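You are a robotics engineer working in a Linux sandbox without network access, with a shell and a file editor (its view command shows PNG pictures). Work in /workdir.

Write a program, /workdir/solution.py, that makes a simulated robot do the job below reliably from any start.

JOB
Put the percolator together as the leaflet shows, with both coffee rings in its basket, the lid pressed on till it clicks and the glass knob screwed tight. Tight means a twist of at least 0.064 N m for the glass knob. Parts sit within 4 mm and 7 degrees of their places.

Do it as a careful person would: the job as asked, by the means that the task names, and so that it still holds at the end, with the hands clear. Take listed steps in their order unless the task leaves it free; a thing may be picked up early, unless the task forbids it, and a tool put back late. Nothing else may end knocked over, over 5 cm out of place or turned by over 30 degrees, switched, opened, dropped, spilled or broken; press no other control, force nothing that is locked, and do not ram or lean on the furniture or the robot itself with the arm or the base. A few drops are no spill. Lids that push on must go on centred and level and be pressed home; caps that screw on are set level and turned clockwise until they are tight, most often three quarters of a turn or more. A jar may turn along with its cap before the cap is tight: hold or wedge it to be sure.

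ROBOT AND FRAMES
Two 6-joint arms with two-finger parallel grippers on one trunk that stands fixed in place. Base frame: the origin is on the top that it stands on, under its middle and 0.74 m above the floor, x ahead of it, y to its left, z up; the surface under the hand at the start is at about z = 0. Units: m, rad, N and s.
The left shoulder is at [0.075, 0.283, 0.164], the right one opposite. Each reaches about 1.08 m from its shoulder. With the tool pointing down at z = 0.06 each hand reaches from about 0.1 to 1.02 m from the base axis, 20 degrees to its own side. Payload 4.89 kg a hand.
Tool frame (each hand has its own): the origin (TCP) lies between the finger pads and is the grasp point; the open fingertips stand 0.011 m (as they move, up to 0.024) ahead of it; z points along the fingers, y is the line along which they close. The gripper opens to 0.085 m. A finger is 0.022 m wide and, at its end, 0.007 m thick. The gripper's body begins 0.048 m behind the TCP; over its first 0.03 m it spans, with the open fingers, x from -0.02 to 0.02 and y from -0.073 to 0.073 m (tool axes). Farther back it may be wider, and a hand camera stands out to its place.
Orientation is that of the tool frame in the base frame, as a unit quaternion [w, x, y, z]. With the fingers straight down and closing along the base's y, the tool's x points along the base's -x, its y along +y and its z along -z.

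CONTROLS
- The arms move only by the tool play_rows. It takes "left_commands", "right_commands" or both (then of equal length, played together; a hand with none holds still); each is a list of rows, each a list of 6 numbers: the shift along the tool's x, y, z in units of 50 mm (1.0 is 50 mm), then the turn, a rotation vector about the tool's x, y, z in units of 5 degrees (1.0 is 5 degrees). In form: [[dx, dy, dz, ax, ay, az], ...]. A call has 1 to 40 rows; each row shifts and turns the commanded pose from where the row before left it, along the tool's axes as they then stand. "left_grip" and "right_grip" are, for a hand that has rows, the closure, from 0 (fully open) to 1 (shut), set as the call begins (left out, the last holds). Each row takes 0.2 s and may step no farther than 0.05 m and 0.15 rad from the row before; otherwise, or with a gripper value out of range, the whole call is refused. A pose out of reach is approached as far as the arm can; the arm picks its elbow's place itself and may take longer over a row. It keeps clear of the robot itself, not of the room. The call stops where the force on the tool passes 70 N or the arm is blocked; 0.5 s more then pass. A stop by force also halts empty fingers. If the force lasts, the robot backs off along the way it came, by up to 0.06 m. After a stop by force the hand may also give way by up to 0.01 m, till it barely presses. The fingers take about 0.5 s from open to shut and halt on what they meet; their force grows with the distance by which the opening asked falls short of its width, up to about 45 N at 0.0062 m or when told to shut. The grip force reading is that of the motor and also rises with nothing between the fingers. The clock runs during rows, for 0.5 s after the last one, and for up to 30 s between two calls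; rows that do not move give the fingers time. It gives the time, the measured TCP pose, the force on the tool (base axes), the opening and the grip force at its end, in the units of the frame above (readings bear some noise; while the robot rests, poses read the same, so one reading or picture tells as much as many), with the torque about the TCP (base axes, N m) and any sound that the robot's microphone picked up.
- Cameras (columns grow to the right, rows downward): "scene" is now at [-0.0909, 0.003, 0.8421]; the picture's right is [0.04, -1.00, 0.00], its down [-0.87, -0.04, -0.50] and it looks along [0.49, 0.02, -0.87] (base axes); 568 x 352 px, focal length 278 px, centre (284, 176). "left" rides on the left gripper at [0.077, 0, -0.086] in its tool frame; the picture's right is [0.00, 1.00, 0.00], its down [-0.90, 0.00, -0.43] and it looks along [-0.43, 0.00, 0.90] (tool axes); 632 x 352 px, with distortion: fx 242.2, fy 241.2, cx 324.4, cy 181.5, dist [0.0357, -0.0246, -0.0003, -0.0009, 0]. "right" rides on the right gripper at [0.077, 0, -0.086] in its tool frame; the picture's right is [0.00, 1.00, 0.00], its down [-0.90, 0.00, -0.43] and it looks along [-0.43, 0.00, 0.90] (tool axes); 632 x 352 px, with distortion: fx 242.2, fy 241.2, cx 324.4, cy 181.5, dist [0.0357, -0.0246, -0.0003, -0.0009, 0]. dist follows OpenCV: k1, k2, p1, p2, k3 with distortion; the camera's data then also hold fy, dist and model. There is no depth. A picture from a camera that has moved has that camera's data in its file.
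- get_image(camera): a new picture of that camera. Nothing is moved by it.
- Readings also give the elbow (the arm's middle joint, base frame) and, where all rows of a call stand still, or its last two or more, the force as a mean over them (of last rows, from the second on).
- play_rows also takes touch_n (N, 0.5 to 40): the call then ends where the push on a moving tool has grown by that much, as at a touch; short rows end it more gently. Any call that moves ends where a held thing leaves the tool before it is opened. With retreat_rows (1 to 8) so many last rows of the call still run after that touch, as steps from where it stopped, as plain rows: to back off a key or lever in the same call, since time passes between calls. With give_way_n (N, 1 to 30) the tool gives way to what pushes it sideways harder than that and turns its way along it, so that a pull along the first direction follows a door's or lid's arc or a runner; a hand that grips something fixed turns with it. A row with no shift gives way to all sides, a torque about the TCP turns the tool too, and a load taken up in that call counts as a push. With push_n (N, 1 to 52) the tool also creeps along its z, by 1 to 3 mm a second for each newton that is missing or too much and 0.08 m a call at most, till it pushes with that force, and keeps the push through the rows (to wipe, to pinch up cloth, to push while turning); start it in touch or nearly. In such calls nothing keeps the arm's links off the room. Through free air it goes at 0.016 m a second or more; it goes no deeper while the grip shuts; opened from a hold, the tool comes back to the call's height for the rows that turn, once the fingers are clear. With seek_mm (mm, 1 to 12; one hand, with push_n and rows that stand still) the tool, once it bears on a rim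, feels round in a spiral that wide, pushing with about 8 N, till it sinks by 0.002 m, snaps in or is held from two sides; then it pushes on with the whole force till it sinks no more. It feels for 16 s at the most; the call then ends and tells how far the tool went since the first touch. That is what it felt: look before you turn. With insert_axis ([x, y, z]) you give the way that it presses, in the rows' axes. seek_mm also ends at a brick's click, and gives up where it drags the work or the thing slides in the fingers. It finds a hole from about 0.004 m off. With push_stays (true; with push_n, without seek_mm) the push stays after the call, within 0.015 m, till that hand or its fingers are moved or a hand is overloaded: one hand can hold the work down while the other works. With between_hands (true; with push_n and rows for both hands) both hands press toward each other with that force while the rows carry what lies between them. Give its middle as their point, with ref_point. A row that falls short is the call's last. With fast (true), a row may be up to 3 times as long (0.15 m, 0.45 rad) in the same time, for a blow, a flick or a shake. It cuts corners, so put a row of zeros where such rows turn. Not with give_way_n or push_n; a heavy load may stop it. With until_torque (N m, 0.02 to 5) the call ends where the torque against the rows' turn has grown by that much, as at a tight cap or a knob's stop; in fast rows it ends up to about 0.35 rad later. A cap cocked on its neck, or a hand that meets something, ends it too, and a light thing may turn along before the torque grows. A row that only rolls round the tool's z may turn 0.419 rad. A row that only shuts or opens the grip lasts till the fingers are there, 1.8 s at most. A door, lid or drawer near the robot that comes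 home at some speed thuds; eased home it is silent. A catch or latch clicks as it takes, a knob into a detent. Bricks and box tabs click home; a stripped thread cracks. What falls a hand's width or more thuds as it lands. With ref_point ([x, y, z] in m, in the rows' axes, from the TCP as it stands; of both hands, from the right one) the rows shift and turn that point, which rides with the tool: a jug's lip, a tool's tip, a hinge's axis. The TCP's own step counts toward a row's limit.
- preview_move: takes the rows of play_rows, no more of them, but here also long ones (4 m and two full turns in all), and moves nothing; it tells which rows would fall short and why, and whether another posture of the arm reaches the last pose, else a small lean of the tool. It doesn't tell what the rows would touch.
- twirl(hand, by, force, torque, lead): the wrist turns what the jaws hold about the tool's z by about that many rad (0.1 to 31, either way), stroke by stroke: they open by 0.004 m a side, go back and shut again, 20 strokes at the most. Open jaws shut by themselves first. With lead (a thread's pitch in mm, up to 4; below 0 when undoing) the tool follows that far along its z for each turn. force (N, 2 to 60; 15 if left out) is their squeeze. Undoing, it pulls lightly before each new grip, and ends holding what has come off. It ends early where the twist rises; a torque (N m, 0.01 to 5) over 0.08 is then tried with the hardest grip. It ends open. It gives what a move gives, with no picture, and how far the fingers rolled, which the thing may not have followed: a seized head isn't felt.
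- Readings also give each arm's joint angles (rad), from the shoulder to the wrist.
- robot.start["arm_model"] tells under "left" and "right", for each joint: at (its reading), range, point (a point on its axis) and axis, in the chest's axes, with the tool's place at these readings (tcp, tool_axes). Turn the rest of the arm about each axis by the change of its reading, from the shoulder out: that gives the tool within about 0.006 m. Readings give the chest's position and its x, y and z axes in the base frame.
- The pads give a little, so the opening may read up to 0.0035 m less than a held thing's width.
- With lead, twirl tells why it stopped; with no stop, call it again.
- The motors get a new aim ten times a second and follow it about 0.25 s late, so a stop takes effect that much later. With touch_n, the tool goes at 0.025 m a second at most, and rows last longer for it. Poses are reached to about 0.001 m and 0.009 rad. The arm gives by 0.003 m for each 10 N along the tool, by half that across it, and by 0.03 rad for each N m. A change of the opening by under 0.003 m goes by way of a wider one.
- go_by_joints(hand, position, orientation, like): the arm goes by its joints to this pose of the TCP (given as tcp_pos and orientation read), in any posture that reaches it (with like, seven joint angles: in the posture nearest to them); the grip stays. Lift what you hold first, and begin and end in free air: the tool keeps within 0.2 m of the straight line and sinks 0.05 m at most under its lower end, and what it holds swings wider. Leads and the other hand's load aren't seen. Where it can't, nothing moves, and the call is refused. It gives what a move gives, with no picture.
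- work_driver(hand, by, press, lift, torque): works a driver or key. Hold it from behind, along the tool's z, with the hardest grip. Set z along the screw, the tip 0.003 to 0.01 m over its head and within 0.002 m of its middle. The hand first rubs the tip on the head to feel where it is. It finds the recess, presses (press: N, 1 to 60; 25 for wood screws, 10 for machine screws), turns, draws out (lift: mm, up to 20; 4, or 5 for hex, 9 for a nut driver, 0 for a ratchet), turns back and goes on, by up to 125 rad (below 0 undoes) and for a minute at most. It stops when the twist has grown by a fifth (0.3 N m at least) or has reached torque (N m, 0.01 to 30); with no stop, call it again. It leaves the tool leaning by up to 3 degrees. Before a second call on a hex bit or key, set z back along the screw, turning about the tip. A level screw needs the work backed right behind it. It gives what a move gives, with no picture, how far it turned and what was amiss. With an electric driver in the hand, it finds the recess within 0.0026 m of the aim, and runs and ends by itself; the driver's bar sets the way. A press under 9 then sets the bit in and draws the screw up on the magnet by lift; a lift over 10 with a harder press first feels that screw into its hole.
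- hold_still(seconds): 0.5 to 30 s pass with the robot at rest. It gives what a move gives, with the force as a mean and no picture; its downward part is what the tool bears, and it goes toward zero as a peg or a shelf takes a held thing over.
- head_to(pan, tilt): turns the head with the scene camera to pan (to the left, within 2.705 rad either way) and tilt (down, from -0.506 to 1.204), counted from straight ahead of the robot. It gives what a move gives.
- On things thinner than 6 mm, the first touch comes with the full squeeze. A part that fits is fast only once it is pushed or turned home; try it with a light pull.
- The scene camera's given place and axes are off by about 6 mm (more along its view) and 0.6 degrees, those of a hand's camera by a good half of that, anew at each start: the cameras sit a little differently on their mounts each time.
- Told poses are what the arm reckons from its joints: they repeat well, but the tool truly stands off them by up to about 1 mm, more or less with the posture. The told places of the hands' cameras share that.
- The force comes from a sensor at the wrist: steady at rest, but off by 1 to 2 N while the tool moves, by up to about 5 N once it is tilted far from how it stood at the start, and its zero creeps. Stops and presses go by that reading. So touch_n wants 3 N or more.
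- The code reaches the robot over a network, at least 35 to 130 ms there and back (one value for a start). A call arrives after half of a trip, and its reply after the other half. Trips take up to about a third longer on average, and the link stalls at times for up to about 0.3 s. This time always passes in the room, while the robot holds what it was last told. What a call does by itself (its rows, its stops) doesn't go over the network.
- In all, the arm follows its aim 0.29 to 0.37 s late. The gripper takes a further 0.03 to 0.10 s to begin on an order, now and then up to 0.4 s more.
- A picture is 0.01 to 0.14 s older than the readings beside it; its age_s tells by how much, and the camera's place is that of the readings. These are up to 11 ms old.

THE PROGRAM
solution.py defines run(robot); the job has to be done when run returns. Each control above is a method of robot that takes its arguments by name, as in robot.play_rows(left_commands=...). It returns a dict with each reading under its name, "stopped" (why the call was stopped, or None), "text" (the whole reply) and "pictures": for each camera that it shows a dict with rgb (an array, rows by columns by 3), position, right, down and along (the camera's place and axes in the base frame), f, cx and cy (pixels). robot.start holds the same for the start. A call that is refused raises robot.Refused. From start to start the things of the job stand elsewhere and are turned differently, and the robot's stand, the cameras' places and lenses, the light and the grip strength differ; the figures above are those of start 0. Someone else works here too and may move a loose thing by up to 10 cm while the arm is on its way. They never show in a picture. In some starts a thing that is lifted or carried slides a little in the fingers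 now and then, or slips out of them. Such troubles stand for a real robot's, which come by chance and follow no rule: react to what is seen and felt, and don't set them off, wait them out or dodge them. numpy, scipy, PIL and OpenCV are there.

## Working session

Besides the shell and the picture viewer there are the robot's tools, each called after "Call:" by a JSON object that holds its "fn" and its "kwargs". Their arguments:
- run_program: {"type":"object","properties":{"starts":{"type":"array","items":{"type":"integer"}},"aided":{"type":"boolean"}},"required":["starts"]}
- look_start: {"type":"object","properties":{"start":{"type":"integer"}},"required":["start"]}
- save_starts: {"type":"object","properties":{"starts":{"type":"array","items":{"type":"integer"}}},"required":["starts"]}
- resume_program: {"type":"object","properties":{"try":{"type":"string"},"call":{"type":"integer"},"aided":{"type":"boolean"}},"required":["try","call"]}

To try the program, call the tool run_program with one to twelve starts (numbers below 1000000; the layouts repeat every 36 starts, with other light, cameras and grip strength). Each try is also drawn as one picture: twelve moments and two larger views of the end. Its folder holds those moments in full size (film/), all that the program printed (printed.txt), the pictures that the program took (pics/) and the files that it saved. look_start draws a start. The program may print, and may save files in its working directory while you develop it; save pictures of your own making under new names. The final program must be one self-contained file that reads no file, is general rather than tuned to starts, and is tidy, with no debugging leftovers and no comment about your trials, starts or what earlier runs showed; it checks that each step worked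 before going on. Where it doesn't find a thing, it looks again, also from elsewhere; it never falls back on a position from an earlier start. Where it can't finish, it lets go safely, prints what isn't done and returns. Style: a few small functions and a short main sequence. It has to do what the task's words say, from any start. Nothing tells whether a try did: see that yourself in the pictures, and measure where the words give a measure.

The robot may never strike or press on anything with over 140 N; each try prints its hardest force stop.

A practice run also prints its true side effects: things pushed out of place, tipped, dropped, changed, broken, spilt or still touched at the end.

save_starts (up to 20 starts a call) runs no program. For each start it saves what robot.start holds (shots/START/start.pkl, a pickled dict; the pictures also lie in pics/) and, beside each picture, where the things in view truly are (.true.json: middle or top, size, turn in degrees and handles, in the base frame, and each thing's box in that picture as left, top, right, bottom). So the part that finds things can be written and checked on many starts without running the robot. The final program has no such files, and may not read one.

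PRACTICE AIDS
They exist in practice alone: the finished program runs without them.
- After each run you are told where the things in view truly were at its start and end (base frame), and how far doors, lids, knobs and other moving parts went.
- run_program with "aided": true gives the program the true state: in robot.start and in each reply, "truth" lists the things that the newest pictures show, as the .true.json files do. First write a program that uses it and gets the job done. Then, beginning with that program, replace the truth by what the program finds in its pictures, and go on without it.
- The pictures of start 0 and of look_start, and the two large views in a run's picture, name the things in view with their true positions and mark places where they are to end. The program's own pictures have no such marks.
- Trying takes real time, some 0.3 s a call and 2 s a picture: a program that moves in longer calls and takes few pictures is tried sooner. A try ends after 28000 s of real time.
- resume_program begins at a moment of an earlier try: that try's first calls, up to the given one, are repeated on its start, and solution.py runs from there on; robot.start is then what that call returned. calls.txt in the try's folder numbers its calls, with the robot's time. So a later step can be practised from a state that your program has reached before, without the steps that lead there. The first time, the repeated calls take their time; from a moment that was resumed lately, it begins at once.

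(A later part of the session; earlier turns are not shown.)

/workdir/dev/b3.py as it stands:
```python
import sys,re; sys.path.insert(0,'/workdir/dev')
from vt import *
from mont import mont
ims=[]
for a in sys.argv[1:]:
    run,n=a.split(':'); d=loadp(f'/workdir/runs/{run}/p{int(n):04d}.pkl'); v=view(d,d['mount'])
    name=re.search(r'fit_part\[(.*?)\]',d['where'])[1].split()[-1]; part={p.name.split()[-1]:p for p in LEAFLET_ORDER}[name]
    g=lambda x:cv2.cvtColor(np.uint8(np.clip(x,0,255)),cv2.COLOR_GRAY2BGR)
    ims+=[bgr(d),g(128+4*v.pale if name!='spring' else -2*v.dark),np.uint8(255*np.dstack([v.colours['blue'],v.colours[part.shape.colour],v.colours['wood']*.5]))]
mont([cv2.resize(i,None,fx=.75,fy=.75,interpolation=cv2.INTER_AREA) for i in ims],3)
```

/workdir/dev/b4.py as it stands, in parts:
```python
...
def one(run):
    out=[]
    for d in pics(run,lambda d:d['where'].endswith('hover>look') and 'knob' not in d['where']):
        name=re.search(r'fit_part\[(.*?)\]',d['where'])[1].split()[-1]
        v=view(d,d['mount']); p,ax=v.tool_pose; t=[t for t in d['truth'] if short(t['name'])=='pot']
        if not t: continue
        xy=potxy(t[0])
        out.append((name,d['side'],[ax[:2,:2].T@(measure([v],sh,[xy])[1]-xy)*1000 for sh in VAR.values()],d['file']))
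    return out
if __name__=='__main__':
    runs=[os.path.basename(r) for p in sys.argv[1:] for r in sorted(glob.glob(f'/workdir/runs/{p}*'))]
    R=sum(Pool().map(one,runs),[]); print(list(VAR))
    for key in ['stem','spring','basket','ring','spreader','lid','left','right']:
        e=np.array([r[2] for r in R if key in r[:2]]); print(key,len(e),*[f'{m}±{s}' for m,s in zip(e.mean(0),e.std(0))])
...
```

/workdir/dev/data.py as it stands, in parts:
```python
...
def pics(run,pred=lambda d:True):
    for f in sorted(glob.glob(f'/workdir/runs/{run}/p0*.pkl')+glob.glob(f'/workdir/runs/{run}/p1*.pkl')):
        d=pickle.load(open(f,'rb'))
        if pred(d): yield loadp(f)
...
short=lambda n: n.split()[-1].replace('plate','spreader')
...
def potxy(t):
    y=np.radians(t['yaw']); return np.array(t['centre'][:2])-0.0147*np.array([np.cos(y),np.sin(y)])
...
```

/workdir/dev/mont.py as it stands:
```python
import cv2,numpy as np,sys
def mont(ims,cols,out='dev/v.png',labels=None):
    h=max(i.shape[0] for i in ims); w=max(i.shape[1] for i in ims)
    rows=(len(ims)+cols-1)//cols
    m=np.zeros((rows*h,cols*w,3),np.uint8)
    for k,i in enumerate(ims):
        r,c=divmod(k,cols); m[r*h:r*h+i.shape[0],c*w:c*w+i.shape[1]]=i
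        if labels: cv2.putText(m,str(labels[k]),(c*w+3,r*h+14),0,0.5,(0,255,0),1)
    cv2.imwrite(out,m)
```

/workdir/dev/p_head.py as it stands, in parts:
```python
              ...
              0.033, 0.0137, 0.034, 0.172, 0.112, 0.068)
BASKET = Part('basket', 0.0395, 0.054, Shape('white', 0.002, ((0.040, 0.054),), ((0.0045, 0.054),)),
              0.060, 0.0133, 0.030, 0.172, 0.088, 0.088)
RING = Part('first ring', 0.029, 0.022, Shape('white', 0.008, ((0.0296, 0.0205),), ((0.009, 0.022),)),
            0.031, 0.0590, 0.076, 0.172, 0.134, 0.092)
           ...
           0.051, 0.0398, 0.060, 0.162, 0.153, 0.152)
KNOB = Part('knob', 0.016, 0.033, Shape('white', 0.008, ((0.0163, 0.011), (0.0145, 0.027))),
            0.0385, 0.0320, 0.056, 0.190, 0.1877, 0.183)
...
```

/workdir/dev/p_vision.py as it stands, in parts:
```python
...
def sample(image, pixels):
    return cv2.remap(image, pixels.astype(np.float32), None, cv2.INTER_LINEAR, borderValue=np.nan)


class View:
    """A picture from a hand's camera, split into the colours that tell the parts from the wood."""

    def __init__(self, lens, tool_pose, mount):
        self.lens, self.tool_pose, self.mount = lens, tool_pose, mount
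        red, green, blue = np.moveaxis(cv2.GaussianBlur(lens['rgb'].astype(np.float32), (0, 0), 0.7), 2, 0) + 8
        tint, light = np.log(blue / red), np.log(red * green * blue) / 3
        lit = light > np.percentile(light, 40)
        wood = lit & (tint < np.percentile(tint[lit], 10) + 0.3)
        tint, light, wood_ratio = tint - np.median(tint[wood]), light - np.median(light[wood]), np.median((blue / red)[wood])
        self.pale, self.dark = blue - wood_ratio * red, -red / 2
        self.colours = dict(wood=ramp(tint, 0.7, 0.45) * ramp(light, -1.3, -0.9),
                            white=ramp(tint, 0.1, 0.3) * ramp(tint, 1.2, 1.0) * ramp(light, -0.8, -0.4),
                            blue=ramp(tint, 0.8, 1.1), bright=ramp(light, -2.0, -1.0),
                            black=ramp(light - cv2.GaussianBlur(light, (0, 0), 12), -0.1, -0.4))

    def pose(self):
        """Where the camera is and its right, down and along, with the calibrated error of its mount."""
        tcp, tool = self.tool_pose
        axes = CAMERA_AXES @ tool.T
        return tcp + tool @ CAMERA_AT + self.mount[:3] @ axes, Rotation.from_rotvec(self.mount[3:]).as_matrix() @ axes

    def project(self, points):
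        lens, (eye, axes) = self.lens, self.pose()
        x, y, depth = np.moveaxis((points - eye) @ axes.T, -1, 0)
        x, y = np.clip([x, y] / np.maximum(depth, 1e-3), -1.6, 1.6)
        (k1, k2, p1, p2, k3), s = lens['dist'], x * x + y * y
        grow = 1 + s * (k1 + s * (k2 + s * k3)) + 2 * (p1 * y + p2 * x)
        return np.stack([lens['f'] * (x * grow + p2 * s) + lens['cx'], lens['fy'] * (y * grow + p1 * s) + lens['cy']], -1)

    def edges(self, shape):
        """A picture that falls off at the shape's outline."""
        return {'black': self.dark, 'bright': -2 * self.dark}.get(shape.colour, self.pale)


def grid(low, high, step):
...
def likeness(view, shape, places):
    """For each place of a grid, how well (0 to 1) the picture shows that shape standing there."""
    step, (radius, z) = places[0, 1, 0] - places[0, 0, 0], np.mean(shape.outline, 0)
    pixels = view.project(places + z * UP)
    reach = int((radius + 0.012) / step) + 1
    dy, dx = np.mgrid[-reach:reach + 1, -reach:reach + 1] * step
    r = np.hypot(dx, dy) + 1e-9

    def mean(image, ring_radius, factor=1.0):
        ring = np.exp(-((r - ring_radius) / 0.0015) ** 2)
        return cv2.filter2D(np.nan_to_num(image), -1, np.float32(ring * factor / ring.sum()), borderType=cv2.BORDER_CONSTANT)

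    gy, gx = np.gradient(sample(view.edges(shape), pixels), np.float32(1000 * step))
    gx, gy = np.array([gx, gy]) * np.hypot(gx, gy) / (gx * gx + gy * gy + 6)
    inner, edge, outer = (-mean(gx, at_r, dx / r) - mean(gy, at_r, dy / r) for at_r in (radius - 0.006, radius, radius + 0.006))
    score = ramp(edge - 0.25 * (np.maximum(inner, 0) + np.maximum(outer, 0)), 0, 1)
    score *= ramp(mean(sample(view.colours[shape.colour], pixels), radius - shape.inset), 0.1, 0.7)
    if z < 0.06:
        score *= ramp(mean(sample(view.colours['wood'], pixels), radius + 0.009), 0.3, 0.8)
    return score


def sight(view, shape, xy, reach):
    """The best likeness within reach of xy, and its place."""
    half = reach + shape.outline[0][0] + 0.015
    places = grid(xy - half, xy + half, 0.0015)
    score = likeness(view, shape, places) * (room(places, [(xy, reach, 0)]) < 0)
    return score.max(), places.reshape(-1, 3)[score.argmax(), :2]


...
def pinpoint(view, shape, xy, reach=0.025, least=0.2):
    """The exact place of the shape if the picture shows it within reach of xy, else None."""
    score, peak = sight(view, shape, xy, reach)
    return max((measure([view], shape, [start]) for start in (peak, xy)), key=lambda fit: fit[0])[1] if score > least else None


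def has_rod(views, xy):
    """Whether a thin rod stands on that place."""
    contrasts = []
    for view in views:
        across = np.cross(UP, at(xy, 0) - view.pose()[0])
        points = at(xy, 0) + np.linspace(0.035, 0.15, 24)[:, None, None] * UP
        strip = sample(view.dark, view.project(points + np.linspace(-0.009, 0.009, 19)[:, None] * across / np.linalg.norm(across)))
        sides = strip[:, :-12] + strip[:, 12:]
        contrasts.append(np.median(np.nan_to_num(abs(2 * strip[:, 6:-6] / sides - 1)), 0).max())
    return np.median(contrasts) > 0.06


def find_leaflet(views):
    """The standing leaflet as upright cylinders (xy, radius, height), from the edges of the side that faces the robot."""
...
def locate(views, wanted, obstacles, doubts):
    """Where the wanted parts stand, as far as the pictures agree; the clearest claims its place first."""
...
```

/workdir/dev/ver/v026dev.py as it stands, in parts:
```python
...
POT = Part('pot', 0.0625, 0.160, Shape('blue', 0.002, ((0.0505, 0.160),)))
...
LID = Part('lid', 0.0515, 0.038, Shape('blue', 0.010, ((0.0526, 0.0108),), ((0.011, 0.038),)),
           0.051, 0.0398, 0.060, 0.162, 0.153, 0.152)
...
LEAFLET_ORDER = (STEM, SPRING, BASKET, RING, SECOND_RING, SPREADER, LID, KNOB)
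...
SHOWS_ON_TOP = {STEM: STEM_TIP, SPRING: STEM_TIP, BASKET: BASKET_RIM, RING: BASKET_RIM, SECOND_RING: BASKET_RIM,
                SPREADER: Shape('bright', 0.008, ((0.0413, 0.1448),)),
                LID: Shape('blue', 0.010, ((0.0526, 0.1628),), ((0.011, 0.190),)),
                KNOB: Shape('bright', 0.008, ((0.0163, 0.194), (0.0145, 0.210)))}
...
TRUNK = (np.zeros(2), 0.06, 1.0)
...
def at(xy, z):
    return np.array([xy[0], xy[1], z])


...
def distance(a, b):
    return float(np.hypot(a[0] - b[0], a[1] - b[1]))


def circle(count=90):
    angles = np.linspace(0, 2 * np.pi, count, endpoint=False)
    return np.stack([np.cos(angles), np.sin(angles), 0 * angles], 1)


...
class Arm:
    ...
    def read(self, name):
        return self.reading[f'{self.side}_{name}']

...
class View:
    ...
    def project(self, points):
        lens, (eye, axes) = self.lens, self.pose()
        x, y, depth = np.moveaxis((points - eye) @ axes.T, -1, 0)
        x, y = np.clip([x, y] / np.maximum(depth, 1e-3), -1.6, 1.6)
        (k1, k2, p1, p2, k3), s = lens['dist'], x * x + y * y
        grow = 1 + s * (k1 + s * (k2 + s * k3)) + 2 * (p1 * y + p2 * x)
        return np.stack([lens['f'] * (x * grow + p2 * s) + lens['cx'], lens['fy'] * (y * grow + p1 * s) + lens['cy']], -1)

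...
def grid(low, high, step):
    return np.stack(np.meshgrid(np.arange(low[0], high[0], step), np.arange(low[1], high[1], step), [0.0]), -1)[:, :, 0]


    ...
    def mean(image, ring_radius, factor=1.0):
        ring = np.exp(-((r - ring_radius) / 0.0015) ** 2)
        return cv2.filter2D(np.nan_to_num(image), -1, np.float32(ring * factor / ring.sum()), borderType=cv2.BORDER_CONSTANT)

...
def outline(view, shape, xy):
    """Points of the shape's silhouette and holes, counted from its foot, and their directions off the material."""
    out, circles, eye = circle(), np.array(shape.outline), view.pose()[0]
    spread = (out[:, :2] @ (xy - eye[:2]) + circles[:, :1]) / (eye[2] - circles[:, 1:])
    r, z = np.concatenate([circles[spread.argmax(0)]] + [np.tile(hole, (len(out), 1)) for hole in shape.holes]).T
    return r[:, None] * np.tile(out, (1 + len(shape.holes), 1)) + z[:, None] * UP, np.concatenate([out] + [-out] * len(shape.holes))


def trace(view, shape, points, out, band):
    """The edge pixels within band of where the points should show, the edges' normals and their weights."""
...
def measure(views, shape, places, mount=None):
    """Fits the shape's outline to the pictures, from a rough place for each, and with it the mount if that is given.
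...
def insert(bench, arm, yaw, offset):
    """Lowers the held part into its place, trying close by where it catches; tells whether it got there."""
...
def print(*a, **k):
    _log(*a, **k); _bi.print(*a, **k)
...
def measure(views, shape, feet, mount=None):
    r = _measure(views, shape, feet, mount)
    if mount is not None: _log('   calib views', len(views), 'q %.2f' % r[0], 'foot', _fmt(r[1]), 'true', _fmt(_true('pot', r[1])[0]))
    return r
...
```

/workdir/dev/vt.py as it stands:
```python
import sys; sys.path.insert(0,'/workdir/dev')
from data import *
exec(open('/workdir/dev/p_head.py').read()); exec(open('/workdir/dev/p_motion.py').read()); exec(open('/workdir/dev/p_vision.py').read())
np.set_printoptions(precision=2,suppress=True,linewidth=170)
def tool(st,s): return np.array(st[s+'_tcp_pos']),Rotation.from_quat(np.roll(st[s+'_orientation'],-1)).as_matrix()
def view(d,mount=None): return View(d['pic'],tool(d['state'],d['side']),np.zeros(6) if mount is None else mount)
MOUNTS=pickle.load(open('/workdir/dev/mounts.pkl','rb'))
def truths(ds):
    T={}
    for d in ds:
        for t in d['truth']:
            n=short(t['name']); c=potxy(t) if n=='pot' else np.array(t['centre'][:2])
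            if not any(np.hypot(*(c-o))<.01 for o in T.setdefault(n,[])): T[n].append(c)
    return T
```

View /workdir/dev/v.png

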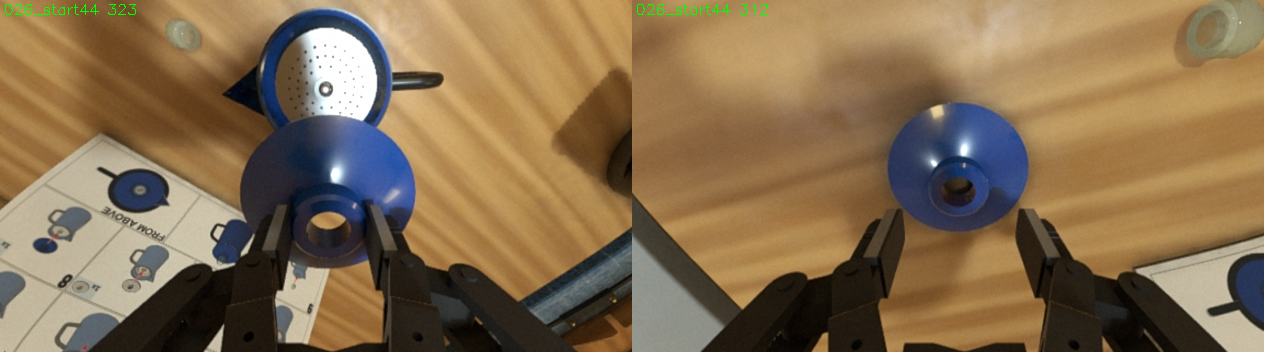

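```bash
cd /workdir && python - <<'E'
import re,glob,numpy as np
e=[]
for f in sorted(glob.glob('runs/02[256]*/log.txt')):
    m=re.findall(r'calib views.*foot \[(\S+), (\S+)\] true \[(\S+), (\S+)\]',open(f).read())
    if len(m)==2: a=np.array(m,float); e.append((a[:,:2]-a[:,2:])*1000)
e=np.array(e); print('calib err right,left',e.mean(0).round(2),e.std(0).round(2))
E
cat > dev/b5.py <<'E'
import sys,re,collections,os; sys.path.insert(0,'/workdir/dev')
from vt import *
from multiprocessing import Pool
import matplotlib; matplotlib.use('Agg'); import matplotlib.pyplot as plt
cv2.setNumThreads(1)
def one(run):
    out=[]
    for d in pics(run,lambda d:d['where'].endswith('hover>look') and ('spring' in d['where'] or 'spreader' in d['where'])):
        v=view(d,d['mount']); t=[t for t in d['truth'] if short(t['name'])=='pot']
        if not t: continue
        xy=potxy(t[0]); pts,o=outline(v,POT.shape,xy); px,n,w=trace(v,POT.shape,at(xy,0)+pts,o,3)
        scale=((v.project(at(xy,0)+pts+.001*o)-v.project(at(xy,0)+pts))*n).sum(1)
        res=((px-v.project(at(xy,0)+pts))*n).sum(1)/scale
        out.append((res,w,t[0]['yaw'],np.degrees(np.arctan2(*v.tool_pose[1][1::-1,0])),d['side']))
    return out
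if __name__=='__main__':
    runs=[os.path.basename(r) for p in sys.argv[1:] for r in sorted(glob.glob(f'/workdir/runs/{p}*'))]
    R=sum(Pool().map(one,runs),[]); a=np.arange(90)*4.
    f,ax=plt.subplots(3,1,figsize=(11,8))
    for res,w,py,ty,s in R:
        for k,off in enumerate((0,py,ty)): ax[k].scatter((a-off)%360,res,s=6*w**2,c='r' if s=='right' else 'b',alpha=.4)
    for k,n in enumerate(('base','pot','tool x')): ax[k].set_title(n); ax[k].grid()
    plt.tight_layout(); plt.savefig('/workdir/dev/v.png',dpi=90)
E
python dev/b5.py 022 025 026
```

```text
calib err right,left [[-0.46  0.02]
 [-0.38  0.23]] [[0.5  0.53]
 [0.52 0.5 ]]Traceback (most recent call last):
  File "/workdir/dev/b5.py", line 4, in <module>
    import matplotlib; matplotlib.use('Agg'); import matplotlib.pyplot as plt
    ^^^^^^^^^^^^^^^^^
ModuleNotFoundError: No module named 'matplotlib'
```

View /workdir/dev/v.png

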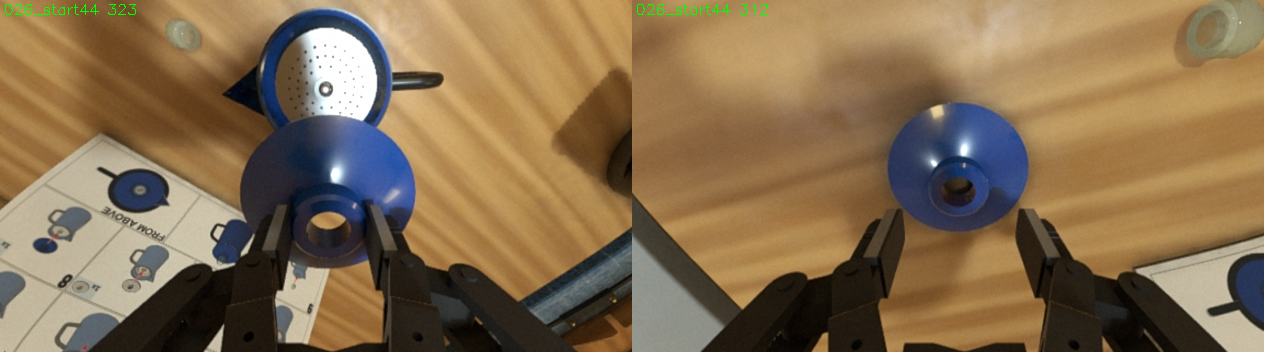

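```bash
cd /workdir && python - <<'E'
s=open('dev/b5.py').read()
s=s.replace("import matplotlib; matplotlib.use('Agg'); import matplotlib.pyplot as plt\n","")
s=s[:s.index("    f,ax=plt")]+'''    im=np.full((720,1080,3),255,np.uint8)
    for k in range(3):
        for mm in range(-2,3): cv2.line(im,(0,120+240*k-mm*40),(1080,120+240*k-mm*40),(0,0,0) if mm==0 else (200,200,200))
        for x in range(0,1080,270): cv2.line(im,(x,0),(x,720),(200,200,200))
    for res,w,py,ty,s in R:
        for k,off in enumerate((0,py,ty)):
            for x,y,ww in zip((a-off)%360,res,w):
                if ww>.55 and abs(y)<2.9: cv2.circle(im,(int(x*3+np.random.rand()*10),int(120+240*k-40*y)),1,(0,0,255) if s=='right' else (255,0,0),-1)
    cv2.imwrite('/workdir/dev/v.png',im)
'''
open('dev/b5.py','w').write(s)
E
python dev/b5.py 022 025 026
```

```text
(no output)
```

View /workdir/dev/v.png

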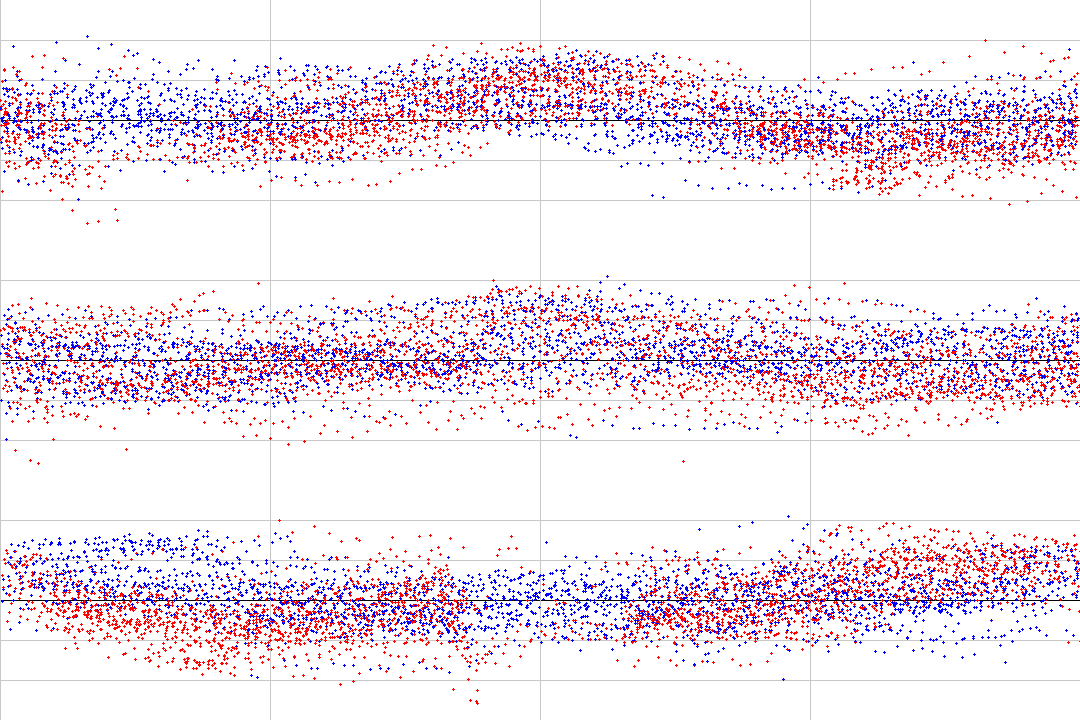

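```bash
cd /workdir && cat > dev/b6.py <<'E'
"""errors of blue shapes for edge variants"""
import sys,re,collections,os; sys.path.insert(0,'/workdir/dev')
from vt import *
from multiprocessing import Pool
cv2.setNumThreads(1)
def feats(v):
    r,g,b=np.moveaxis(cv2.GaussianBlur(v.lens['rgb'].astype(np.float32),(0,0),.7),2,0)+8
    return dict(pale=v.pale,dark=-r/2,mix=(v.pale-r)/2,br=(b-r)/2,chroma=60*(b-r)/(b+r),logr=-40*np.log(r))
def one(run):
    out=[]
    for d in pics(run,lambda d:d['where'].endswith('hover>look') or ('[lid]' in d['where'] and 'approach' in d['where'])):
        name=re.search(r'fit_part\[(.*?)\]',d['where'])[1].split()[-1]
        v=view(d,d['mount']); p,ax=v.tool_pose
        key,sh,tn=('alid%d'%(p[2]>.11 and 1+(p[2]>.18)),LID.shape,'lid') if 'approach' in d['where'] else ('toplid',SHOWS_ON_TOP[LID],'lid') if name=='knob' else ('lid' if name=='lid' else d['side'],POT.shape,'pot')
        t=[t for t in d['truth'] if short(t['name'])==tn and t['tilt']<3]
        if not t: continue
        xy=potxy(t[0]) if tn=='pot' else np.array(t[0]['centre'][:2]); e=[]
        if distance(xy,p)>.12: continue
        for f in feats(v).values():
            v.edges=lambda s:f; q,x=measure([v],sh,[xy+.0005]); e.append([*(ax[:2,:2].T@(x-xy)*1000),q])
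        out.append((key,e,list(feats(v))))
    return out
if __name__=='__main__':
    runs=[os.path.basename(r) for p in sys.argv[1:] for r in sorted(glob.glob(f'/workdir/runs/{p}*'))]
    R=sum(Pool().map(one,runs),[])
    for key in ['left','right','lid','toplid','alid1']:
        e=np.array([r[1] for r in R if key==r[0]]); print(key,len(e))
        for n,m,s,x in zip(R[0][2],e.mean(0),e.std(0),abs(e).max(0)): print('  ',n,m,s[:2],x[:2])
E
python dev/b6.py 022 025 026
```

```text
left 162
   pale [ 0.41 -0.22  0.7 ] [0.5  0.54] [1.64 1.51]
   dark [-0.89  0.48  0.6 ] [0.53 0.58] [2.4  1.91]
   mix [-0.53  0.34  0.68] [0.49 0.53] [1.92 1.73]
   br [-0.19  0.14  0.63] [0.48 0.51] [1.5  1.55]
   chroma [-0.56  0.33  0.58] [0.52 0.53] [1.88 2.01]
   logr [-0.66  0.68  0.55] [0.76 0.64] [2.69 2.59]
right 47
   pale [0.55 0.51 0.61] [0.42 0.51] [1.38 1.65]
   dark [-0.57 -0.49  0.57] [0.45 0.57] [1.8  1.93]
   mix [-0.26 -0.35  0.63] [0.42 0.54] [1.42 1.87]
   br [ 0.04 -0.12  0.58] [0.41 0.51] [1.07 1.66]
   chroma [-0.22 -0.21  0.56] [0.4  0.54] [1.35 1.75]
   logr [-0.47 -0.64  0.58] [0.48 0.6 ] [1.75 2.16]
lid 33
   pale [0.73 0.64 0.52] [0.52 0.59] [1.62 1.95]
   dark [-0.79 -0.57  0.5 ] [0.48 0.6 ] [1.86 2.1 ]
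   mix [-0.46 -0.41  0.54] [0.45 0.59] [1.5  1.94]
   br [-0.1  -0.13  0.49] [0.45 0.55] [1.08 1.47]
   chroma [-0.43 -0.24  0.47] [0.43 0.57] [1.39 1.66]
   logr [-0.76 -0.66  0.51] [0.48 0.6 ] [1.82 2.29]
toplid 40
   pale [-0.11 -0.09  0.5 ] [0.5 0.4] [1.06 1.14]
   dark [-0.32  0.08  0.62] [0.5  0.42] [1.55 1.66]
   mix [-0.3   0.06  0.69] [0.48 0.41] [1.48 1.62]
   br [-0.22  0.02  0.66] [0.47 0.4 ] [1.37 1.5 ]
   chroma [-0.23 -0.02  0.51] [0.47 0.43] [1.26 1.61]
   logr [-0.36  0.08  0.59] [0.51 0.43] [1.53 1.62]
alid1 40
   pale [-0.42 -0.1   0.78] [0.47 0.58] [1.32 1.83]
   dark [-0.37 -0.1   0.65] [0.45 0.57] [1.3  1.71]
   mix [-0.37 -0.1   0.79] [0.46 0.59] [1.33 1.79]
   br [-0.38 -0.1   0.75] [0.46 0.59] [1.33 1.79]
   chroma [-0.39 -0.17  0.68] [0.52 0.6 ] [1.33 1.92]
   logr [-0.31 -0.13  0.65] [0.45 0.57] [1.2 1.8]
```

```bash
cd /workdir && python - <<'E'
def sub(old,new):
    global s
    assert s.count(old)==1,old
    s=s.replace(old,new)
p='dev/p_vision.py'; s=open(p).read()
sub("        self.pale, self.dark = blue - wood_ratio * red, -red / 2\n","        self.edges = dict(white=blue - wood_ratio * red, blue=(blue - red) / 2, black=-red / 2, bright=red)\n")
sub('''
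    def edges(self, shape):
        """A picture that falls off at the shape's outline."""
        return {'black': self.dark, 'bright': -2 * self.dark}.get(shape.colour, self.pale)
''','')
s=s.replace("view.edges(shape)","view.edges[shape.colour]").replace("sample(view.dark,","sample(view.edges['bright'],")
sub('''split into the colours that tell the parts from the wood."""''','''split by the parts' colours: where each shows, and a picture that falls off at its edges."""''')
open(p,'w').write(s)
E
cat > dev/b7.py <<'E'
"""recalibrate, then errors of all single looks"""
import sys,re,collections,os; sys.path.insert(0,'/workdir/dev')
from vt import *
from multiprocessing import Pool
cv2.setNumThreads(1)
PARTS={p.name.split()[-1]:p for p in LEAFLET_ORDER}
def one(run):
    out=[]; M={}
    for side in ('left','right'):
        ds=list(pics(run,lambda d:d['side']==side and d['where']=='calibrate>look'))[-12:]
        M[side]=np.zeros(6); vs=[view(d,M[side]) for d in ds]; xy=truths(ds)['pot'][-1]+.002
        q,x=measure(vs,POT.shape,[sight(v,POT.shape,xy,.035)[1] for v in vs],M[side]); out.append(('calib',[*(x-xy+.002)*1000,q,1]))
    for d in pics(run,lambda d:d['where'].endswith(('hover>look','approach>look','insert>look','sits_right>look'))):
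        name=re.search(r'fit_part\[(.*?)\]',d['where'])[1].split()[-1]; part=PARTS[name]
        v=view(d,M[d['side']]); p,ax=v.tool_pose; w=d['where'].split('>')[-2]
        if w=='approach' and (abs(p[2]-part.grasp-.09)>.012 or ax[2,2]>-.99): continue
        if w=='sits_right' and name!='lid': continue
        key,sh,tn=(name,part.shape,name) if w=='approach' else (w+' lid',SHOWS_ON_TOP[LID],'lid') if name=='knob' or w=='sits_right' else (w+' pot'+('+lid' if name=='lid' else ''),POT.shape,'pot')
        t=sorted([t for t in d['truth'] if short(t['name'])==tn and t['tilt']<3],key=lambda t:distance(t['centre'],p))
        if not t: continue
        xy=potxy(t[0]) if tn=='pot' else np.array(t[0]['centre'][:2])
        if distance(xy,p)>(.02 if w=='approach' else .1): continue
        s=sight(v,sh,xy,.005)[0]; x=pinpoint(v,sh,xy+.0005,.005,0); q=measure([v],sh,[x])[0]
        out.append((key,[*(ax[:2,:2].T@(x-xy)*1000),q,s]))
    return out
if __name__=='__main__':
    runs=[os.path.basename(r) for p in sys.argv[1:] for r in sorted(glob.glob(f'/workdir/runs/{p}*'))]
    R=sum(Pool().map(one,runs),[])
    for key in dict(R):
        e=np.array([r[1] for r in R if key==r[0]]); print(key,len(e),e.mean(0)[:2],e.std(0)[:2],abs(e).max(0)[:2],'q,s min',e.min(0)[2:],'med',np.median(e,0)[2:])
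E
time python dev/b7.py 022 025 026
```

```text
calib 72 [ 0.02 -0.01] [0.48 0.46] [1.26 1.7 ] q,s min [0.46 1.  ] med [0.61 1.  ]
stem 36 [0.15 0.18] [0.46 0.57] [1.18 1.27] q,s min [0.49 0.43] med [0.67 0.66]
hover pot 209 [0.05 0.09] [0.45 0.52] [1.1  1.68] q,s min [0.47 0.4 ] med [0.62 0.7 ]
spring 36 [ 0.27 -0.01] [0.41 0.4 ] [1.02 0.97] q,s min [0.67 0.48] med [0.77 0.59]
insert pot 104 [-0.26  0.15] [0.46 0.48] [1.47 1.87] q,s min [0.34 0.23] med [0.43 0.31]
basket 40 [ 0.97 -0.07] [0.65 0.75] [2.12 1.71] q,s min [0.26 0.4 ] med [0.46 0.76]
ring 72 [0.65 0.14] [0.57 0.57] [1.88 1.72] q,s min [0.27 0.37] med [0.55 0.66]
spreader 35 [0.24 0.16] [0.57 0.49] [1.15 1.35] q,s min [0.65 0.39] med [0.79 0.82]
lid 36 [-0.06 -0.12] [0.47 0.57] [1.03 1.68] q,s min [0.7  0.81] med [0.76 0.86]
hover pot+lid 33 [ 0.03 -0.17] [0.45 0.52] [0.99 1.52] q,s min [0.42 0.5 ] med [0.48 0.6 ]
sits_right lid 33 [-0.19 -0.07] [0.43 0.47] [1.02 1.38] q,s min [0.58 0.43] med [0.67 0.79]
knob 32 [0.42 0.07] [0.56 0.48] [1.78 1.12] q,s min [0.57 0.64] med [0.7  0.73]
hover lid 40 [-0.12 -0.04] [0.46 0.41] [1.19 1.47] q,s min [0.57 0.47] med [0.66 0.78]
real	0m58.665s
user	1m46.541s
sys	0m2.205s
```

```bash
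cd /workdir && sed -i "s/Shape('white', 0.002, ((0.040, 0.054),), ((0.0045, 0.054),))/Shape('white', 0.002, ((0.040, 0.052),), ((0.0045, 0.052),))/; s/((0.0296, 0.0205),), ((0.009, 0.022),))/((0.0296, 0.019),), ((0.009, 0.021),))/; s/((0.0163, 0.011), (0.0145, 0.027))/((0.0163, 0.010), (0.0145, 0.026))/" dev/p_head.py && python dev/b7.py 022 025 026 | grep -E "basket|ring|knob" ; python dev/b1.py 022 025 026 | cut -c1-150
```

```text
spring 36 [ 0.27 -0.01] [0.41 0.4 ] [1.02 0.97] q,s min [0.67 0.48] med [0.77 0.59]
basket 40 [ 0.28 -0.13] [0.8  0.84] [2.42 2.26] q,s min [0.31 0.48] med [0.48 0.77]
ring 72 [0.13 0.14] [0.58 0.56] [2.45 1.79] q,s min [0.2  0.36] med [0.53 0.66]
knob 32 [0.03 0.07] [0.56 0.48] [1.41 1.14] q,s min [0.56 0.64] med [0.7  0.73]
stem 111 true [0.35, 0.43, 0.45, 0.46, 0.46, 0.48] med 0.64 start25:0105 false [0.18, 0.18, 0.18, 0.17, 0.16] start36:0105
spring 159 true [0.29, 0.39, 0.42, 0.42, 0.43, 0.44] med 0.62 start22:0135 false [0.48, 0.48, 0.47, 0.47, 0.47] start37:0168
basket 129 true [0.24, 0.33, 0.36, 0.4, 0.43, 0.44] med 0.70 start38:0197 false [0.22, 0.21, 0.17, 0.17, 0.16] start20:0188
ring 307 true [0.0, 0.13, 0.16, 0.17, 0.19, 0.19] med 0.65 start48:0278 false [0.3, 0.24, 0.22, 0.21, 0.21] start37:0252
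spreader 147 true [0.15, 0.17, 0.19, 0.23, 0.32, 0.34] med 0.79 start46:0266 false [0.31, 0.26, 0.25, 0.25, 0.24] start47:0255
lid 145 true [0.67, 0.69, 0.73, 0.75, 0.75, 0.75] med 0.85 start32:0338 false [0.06, 0.05, 0.05, 0.05, 0.05] start18:0391
knob 159 true [0.54, 0.55, 0.55, 0.56, 0.58, 0.59] med 0.76 start30:0337 false [0.39, 0.38, 0.38, 0.36, 0.32] start57:0440
```

```bash
cd /workdir && python dev/b3.py 026_start48:278 026_start46:266 026_start38:197; sed -n '/#226 take/,/#3[3-9][0-9] take first/p' runs/026_start48/log.txt | cut -c1-220 | head -22
```

```text
#226 take first ring -> None
#248 locate -> {spreader:[0.2119, -0.2679], pot:[0.3294, -0.0676], second ring:[0.2583, 0.3017], first ring:[0.1408, 0.2812], lid:[0.459, -0.4219], knob:[0.131, -0.1573]}
#251 plan_grasp left first ring -> (-1.043, 0.42)
   #255 see approach ring h 0.194 s 0.61 q 0.56 shift 0.3 err [-1.8, 0.1] z 0.0 tilt 0
   #257 see approach ring h 0.112 s 0.59 q 0.62 shift 1.0 err [-1.1, 0.7] z 0.0 tilt 0
   #259 see approach ring h 0.066 s 0.56 q 0.61 shift 0.1 err [-1.1, 0.8] z 0.0 tilt 0
#266 take first ring -> (left, 0.008399)
#268 carry_height left -> 0.061
   #271 t=463.2 fit_part[first ring]>set_down>feel>move [0.2047, 0.152, 0.029] w=0.06  the force on the tool changed by as much as w
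#273 set_down left -> None
#274 plan_grasp left first ring -> (-2.01, 0)
   #278 see approach ring h 0.212 s 0.01 q 0.11 NONE err [13.6, -6.0] z 0.0 tilt 0
#278 take first ring -> None
#300 locate -> {spreader:[0.2117, -0.2679], pot:[0.3298, -0.067], second ring:[0.2589, 0.3013], lid:[0.459, -0.4219], first ring:[0.1996, 0.1603], knob:[0.1304, -0.1575]}
#301 plan_grasp left first ring -> (1.39, 0)
   #305 see approach ring h 0.210 s 0.69 q 0.57 shift 0.7 err [-0.0, -1.1] z 0.0 tilt 0
   #307 see approach ring h 0.120 s 0.59 q 0.56 shift 0.2 err [0.2, -1.1] z 0.0 tilt 0
   #309 see approach ring h 0.071 s 0.62 q 0.61 shift 0.1 err [0.3, -1.2] z 0.0 tilt 0
#316 take first ring -> (left, -1.687e-05)
#317 carry_height left -> 0.251
   #320 see hover pot h 0.250 s 0.76 q 0.69 shift 1.4 err [-0.4, -0.5] z 0.0 tilt 0
#321 hover left -> -0.8236Traceback (most recent call last):
  File "/workdir/dev/b3.py", line 9, in <module>
    ims+=[bgr(d),g(128+4*v.pale if name!='spring' else -2*v.dark),np.uint8(255*np.dstack([v.colours['blue'],v.colours[part.shape.colour],v.colours['wood']*.5]))]
                         ^^^^^^
AttributeError: 'View' object has no attribute 'pale'
```

View /workdir/dev/v.png

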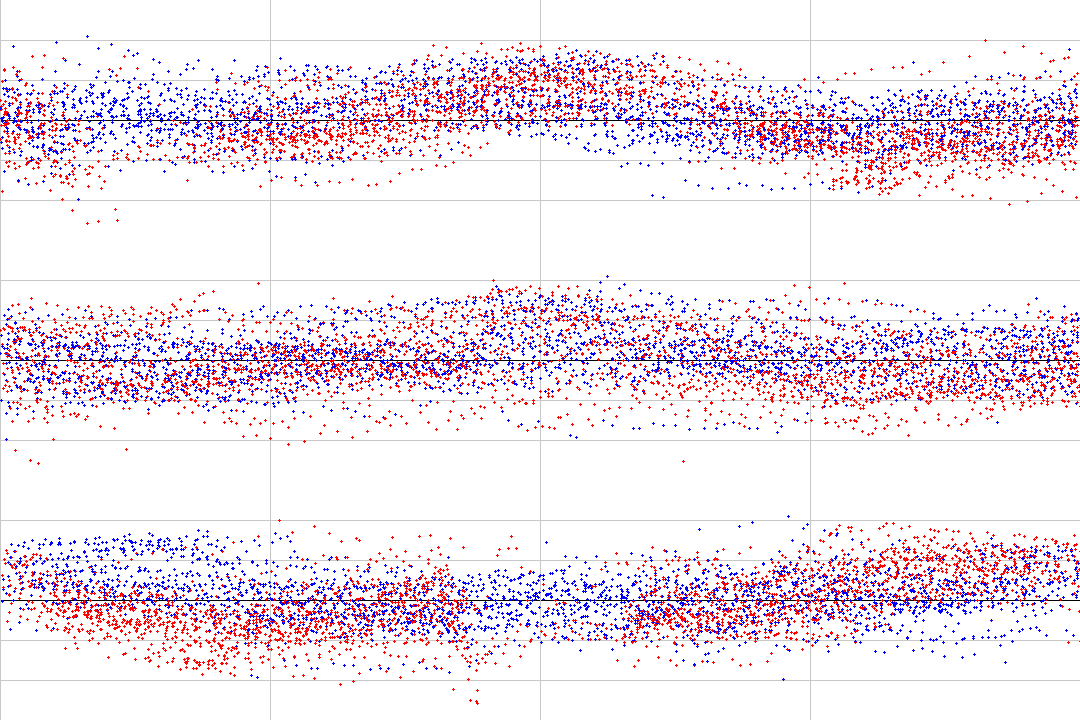

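```bash
cd /workdir && sed -i "s/g(128+4\*v.pale if name!='spring' else -2\*v.dark)/g(128+4*v.edges['white'] if name!='spring' else v.edges['bright'])/" dev/b3.py && python dev/b3.py 026_start48:278 026_start46:266 026_start38:197 && echo ok
```

```text
ok
```

View /workdir/dev/v.png

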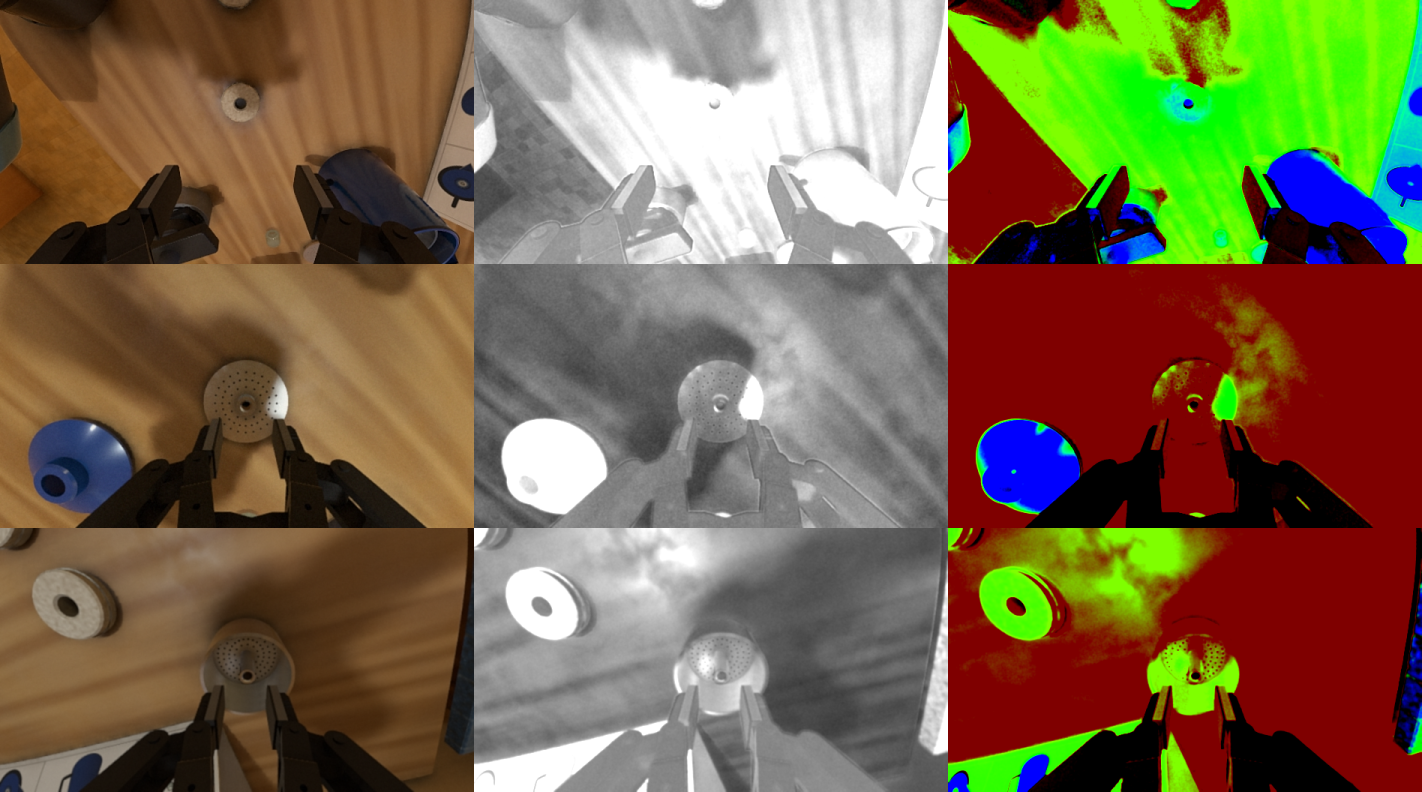

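```bash
cd /workdir && cat > dev/b2.py <<'E'
"""survey: locate on the first ten pictures"""
import sys,re,collections,os; sys.path.insert(0,'/workdir/dev')
from vt import *
from multiprocessing import Pool
cv2.setNumThreads(1)
def one(run):
    ds=list(pics(run,lambda d:d['where']=='survey>look'))[:10]; T=truths(ds)
    M={s:next(pics(run,lambda d:d['side']==s and 'fit_part' in d['where']),{'mount':np.zeros(6)})['mount'] for s in ('left','right')}
    vs=[view(d,M[d['side']]) for d in ds]; lf=find_leaflet(vs); F=locate(vs,[POT,*LEAFLET_ORDER],lf+[TRUNK],[])
    out=[]
    for p in [POT,*LEAFLET_ORDER]:
        c=T.get(p.name.split()[-1]); 
        if p not in F: out.append((p.name,None,0)); continue
        s=np.sort([sight(v,p.shape,F[p],.005)[0] for v in vs])[-3:].mean()
        out.append((p.name,min(distance(F[p],x) for x in c)*1000 if c else np.nan,s))
    t=[t for d in ds for t in d['truth'] if t['name']=='percolator leaflet'][0]
    return run,out,1000*distance(np.mean([o[0] for o in lf],0),t['centre'])
if __name__=='__main__':
    runs=[os.path.basename(r) for p in sys.argv[1:] for r in sorted(glob.glob(f'/workdir/runs/{p}*'))]
    R=Pool().map(one,runs)
    for run,out,l in R:
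        bad=[(n,e and round(e,1)) for n,e,s in out if e is None or e>5]
        if bad or l>15: print(run,bad,'leaflet %.0f'%l)
    for i,(n,*_) in enumerate(R[0][1]): print(n,np.sort([r[1][i][2] for r in R])[:4],end=' ')
E
time python dev/b2.py 022 025 026; python - <<'E'
def sub(old,new):
    global s
    assert s.count(old)==1,old
    s=s.replace(old,new)
p='/workdir/dev/p_vision.py'; s=open(p).read()
sub('''        lit = light > np.percentile(light, 40)
        wood = lit & (tint < np.percentile(tint[lit], 10) + 0.3)
        tint, light, wood_ratio = tint - np.median(tint[wood]), light - np.median(light[wood]), np.median((blue / red)[wood])
        self.edges = dict(white=blue - wood_ratio * red,''','''        table = sample(np.dstack([tint, light]), self.project(grid((0.0, -0.55), (0.6, 0.55), 0.005))).reshape(-1, 2)
        lit = table[table[:, 1] > np.nanpercentile(table[:, 1], 40)]
        wood_tint, wood_light = np.median(lit[lit[:, 0] < np.percentile(lit[:, 0], 10) + 0.3], 0)
        tint, light = tint - wood_tint, light - wood_light
        self.edges = dict(white=blue - np.exp(wood_tint) * red,''')
sub("borderValue=np.nan)","borderValue=(np.nan,) * 4)")
open(p,'w').write(s)
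E
echo; python dev/b2.py 022 025 026;echo; python dev/b1.py 022 025 026 | cut -c1-150
```

```text
pot [0.41 0.45 0.46 0.48] stem [0.36 0.5  0.53 0.55] spring [0.44 0.54 0.56 0.57] basket [0.48 0.53 0.53 0.58] first ring [0.72 0.73 0.77 0.78] second ring [0.57 0.65 0.72 0.74] spreader [0.81 0.82 0.82 0.83] lid [0.56 0.58 0.64 0.67] knob [0.36 0.4  0.41 0.41] 
pot [0.39 0.45 0.46 0.48] stem [0.32 0.51 0.55 0.56] spring [0.44 0.54 0.56 0.57] basket [0.47 0.49 0.52 0.56] first ring [0.69 0.73 0.76 0.76] second ring [0.49 0.59 0.71 0.71] spreader [0.81 0.81 0.81 0.81] lid [0.52 0.53 0.64 0.67] knob [0.36 0.4  0.4  0.41] 
stem 111 true [0.31, 0.36, 0.36, 0.42, 0.43, 0.44] med 0.65 start25:0105 false [0.18, 0.18, 0.17, 0.16, 0.16] start36:0105
spring 159 true [0.29, 0.39, 0.42, 0.42, 0.43, 0.44] med 0.62 start22:0135 false [0.48, 0.48, 0.48, 0.47, 0.47] start33:0135
basket 129 true [0.15, 0.16, 0.23, 0.29, 0.38, 0.39] med 0.70 start16:0164 false [0.22, 0.21, 0.18, 0.18, 0.17] start20:0188
ring 307 true [0.07, 0.07, 0.1, 0.17, 0.18, 0.18] med 0.65 start31:0251 false [0.3, 0.24, 0.21, 0.21, 0.21] start37:0252
spreader 147 true [0.18, 0.19, 0.2, 0.24, 0.3, 0.35] med 0.79 start46:0266 false [0.3, 0.26, 0.25, 0.25, 0.24] start47:0255
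lid 145 true [0.69, 0.7, 0.73, 0.75, 0.75, 0.77] med 0.85 start32:0338 false [0.06, 0.05, 0.05, 0.05, 0.05] start18:0391
knob 159 true [0.54, 0.55, 0.55, 0.56, 0.59, 0.59] med 0.77 start30:0337 false [0.39, 0.38, 0.36, 0.35, 0.32] start57:0440
real	3m23.681s
user	5m45.308s
sys	0m14.057s
```

```bash
cd /workdir && python - <<'E'
def sub(old,new):
    global s
    assert s.count(old)==1,old
    s=s.replace(old,new)
p='/workdir/dev/p_vision.py'; s=open(p).read()
sub(s[s.index("        table = sample(np.dstack"):s.index("        self.edges = dict(")],'''        lit = self.on_table() & (light > np.percentile(light[self.on_table()], 40))
        wood = lit & (tint < np.percentile(tint[lit], 10) + 0.3)
        tint, light, wood_ratio = tint - np.median(tint[wood]), light - np.median(light[wood]), np.median((blue / red)[wood])
''')
sub("np.exp(wood_tint)","wood_ratio")
sub("borderValue=(np.nan,) * 4)","borderValue=np.nan)")
sub("    def project(self, points):",'''    def on_table(self):
        """The pixels that look toward the part of the table where the things stand."""
        lens, (eye, axes) = self.lens, self.pose()
        rows, columns = np.indices(lens['rgb'].shape[:2])
        rays = np.dstack([columns - lens['cx'], rows - lens['cy'], 0 * rows + lens['f']]) @ axes
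        x, y, _ = np.moveaxis(eye - rays * eye[2] / np.minimum(rays[..., 2:], -1), 2, 0)
        return (abs(x - 0.3) < 0.35) & (abs(y) < 0.58)

    def project(self, points):''')
sub("""        lit = self.on_table() & (light > np.percentile(light[self.on_table()], 40))
""","""        table = self.on_table()
        lit = table & (light > np.percentile(light[table], 40))
""")
open(p,'w').write(s)
E
python dev/b2.py 022 025 026;echo; python dev/b1.py 022 025 026 | cut -c1-150
```

```text
pot [0.4  0.44 0.45 0.48] stem [0.32 0.52 0.55 0.55] spring [0.44 0.54 0.56 0.57] basket [0.47 0.47 0.52 0.54] first ring [0.69 0.73 0.76 0.76] second ring [0.5  0.59 0.69 0.71] spreader [0.79 0.81 0.81 0.81] lid [0.51 0.52 0.64 0.67] knob [0.36 0.4  0.4  0.41] 
stem 111 true [0.31, 0.35, 0.37, 0.41, 0.42, 0.44] med 0.64 start25:0105 false [0.18, 0.18, 0.17, 0.16, 0.16] start36:0105
spring 159 true [0.29, 0.39, 0.42, 0.42, 0.43, 0.44] med 0.62 start22:0135 false [0.48, 0.48, 0.47, 0.47, 0.47] start37:0168
basket 129 true [0.13, 0.15, 0.23, 0.3, 0.34, 0.36] med 0.70 start38:0197 false [0.22, 0.21, 0.17, 0.17, 0.16] start20:0188
ring 307 true [0.08, 0.08, 0.11, 0.12, 0.12, 0.15] med 0.65 start31:0247 false [0.3, 0.24, 0.21, 0.21, 0.21] start37:0252
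spreader 147 true [0.15, 0.17, 0.19, 0.23, 0.3, 0.32] med 0.79 start46:0266 false [0.3, 0.26, 0.25, 0.25, 0.23] start47:0255
lid 145 true [0.69, 0.7, 0.73, 0.75, 0.75, 0.75] med 0.85 start32:0338 false [0.06, 0.05, 0.05, 0.05, 0.05] start18:0391
knob 159 true [0.54, 0.55, 0.55, 0.56, 0.58, 0.58] med 0.76 start30:0337 false [0.39, 0.38, 0.36, 0.36, 0.32] start57:0440
```

```bash
cd /workdir && python dev/b3.py 025_start31:247 026_start38:197 022_start25:105 && python - <<'E'
import sys; sys.path.insert(0,'dev')
from vt import *
for run in ('025_start31','026_start48'):
  o=[]
  for d in pics(run,lambda d:d['side']=='left'):
    v=view(d,d['mount']); r,g,b=np.moveaxis(cv2.GaussianBlur(d['pic']['rgb'].astype(np.float32),(0,0),.7),2,0)+8
    o.append(int(100*np.median((b-v.edges['white'])/r)))
  print(run,o)
E
```

```text
025_start31 [45, 46, 45, 47, 47, 46, 45, 45, 47, 45, 45, 46, 44, 45, 46, 45, 45, 45, 44, 43, 47, 44, 46, 45, 44, 45, 44, 44, 45, 44, 44, 45, 44, 45, 43, 42, 45, 44, 44, 45, 44, 44, 44, 44, 43, 43, 43, 44, 45, 44, 44]
026_start48 [43, 45, 45, 46, 46, 45, 44, 44, 47, 45, 45, 45, 44, 44, 46, 46, 44, 44, 43, 42, 46, 43, 45, 44, 43, 44, 43, 44, 43, 43, 43, 43, 44, 43, 45, 45, 45, 46, 39, 40, 40, 44, 43, 45, 45, 46, 46, 44, 43, 44, 45, 44, 44, 44, 43, 43, 44, 43, 43, 45, 43, 43]
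```

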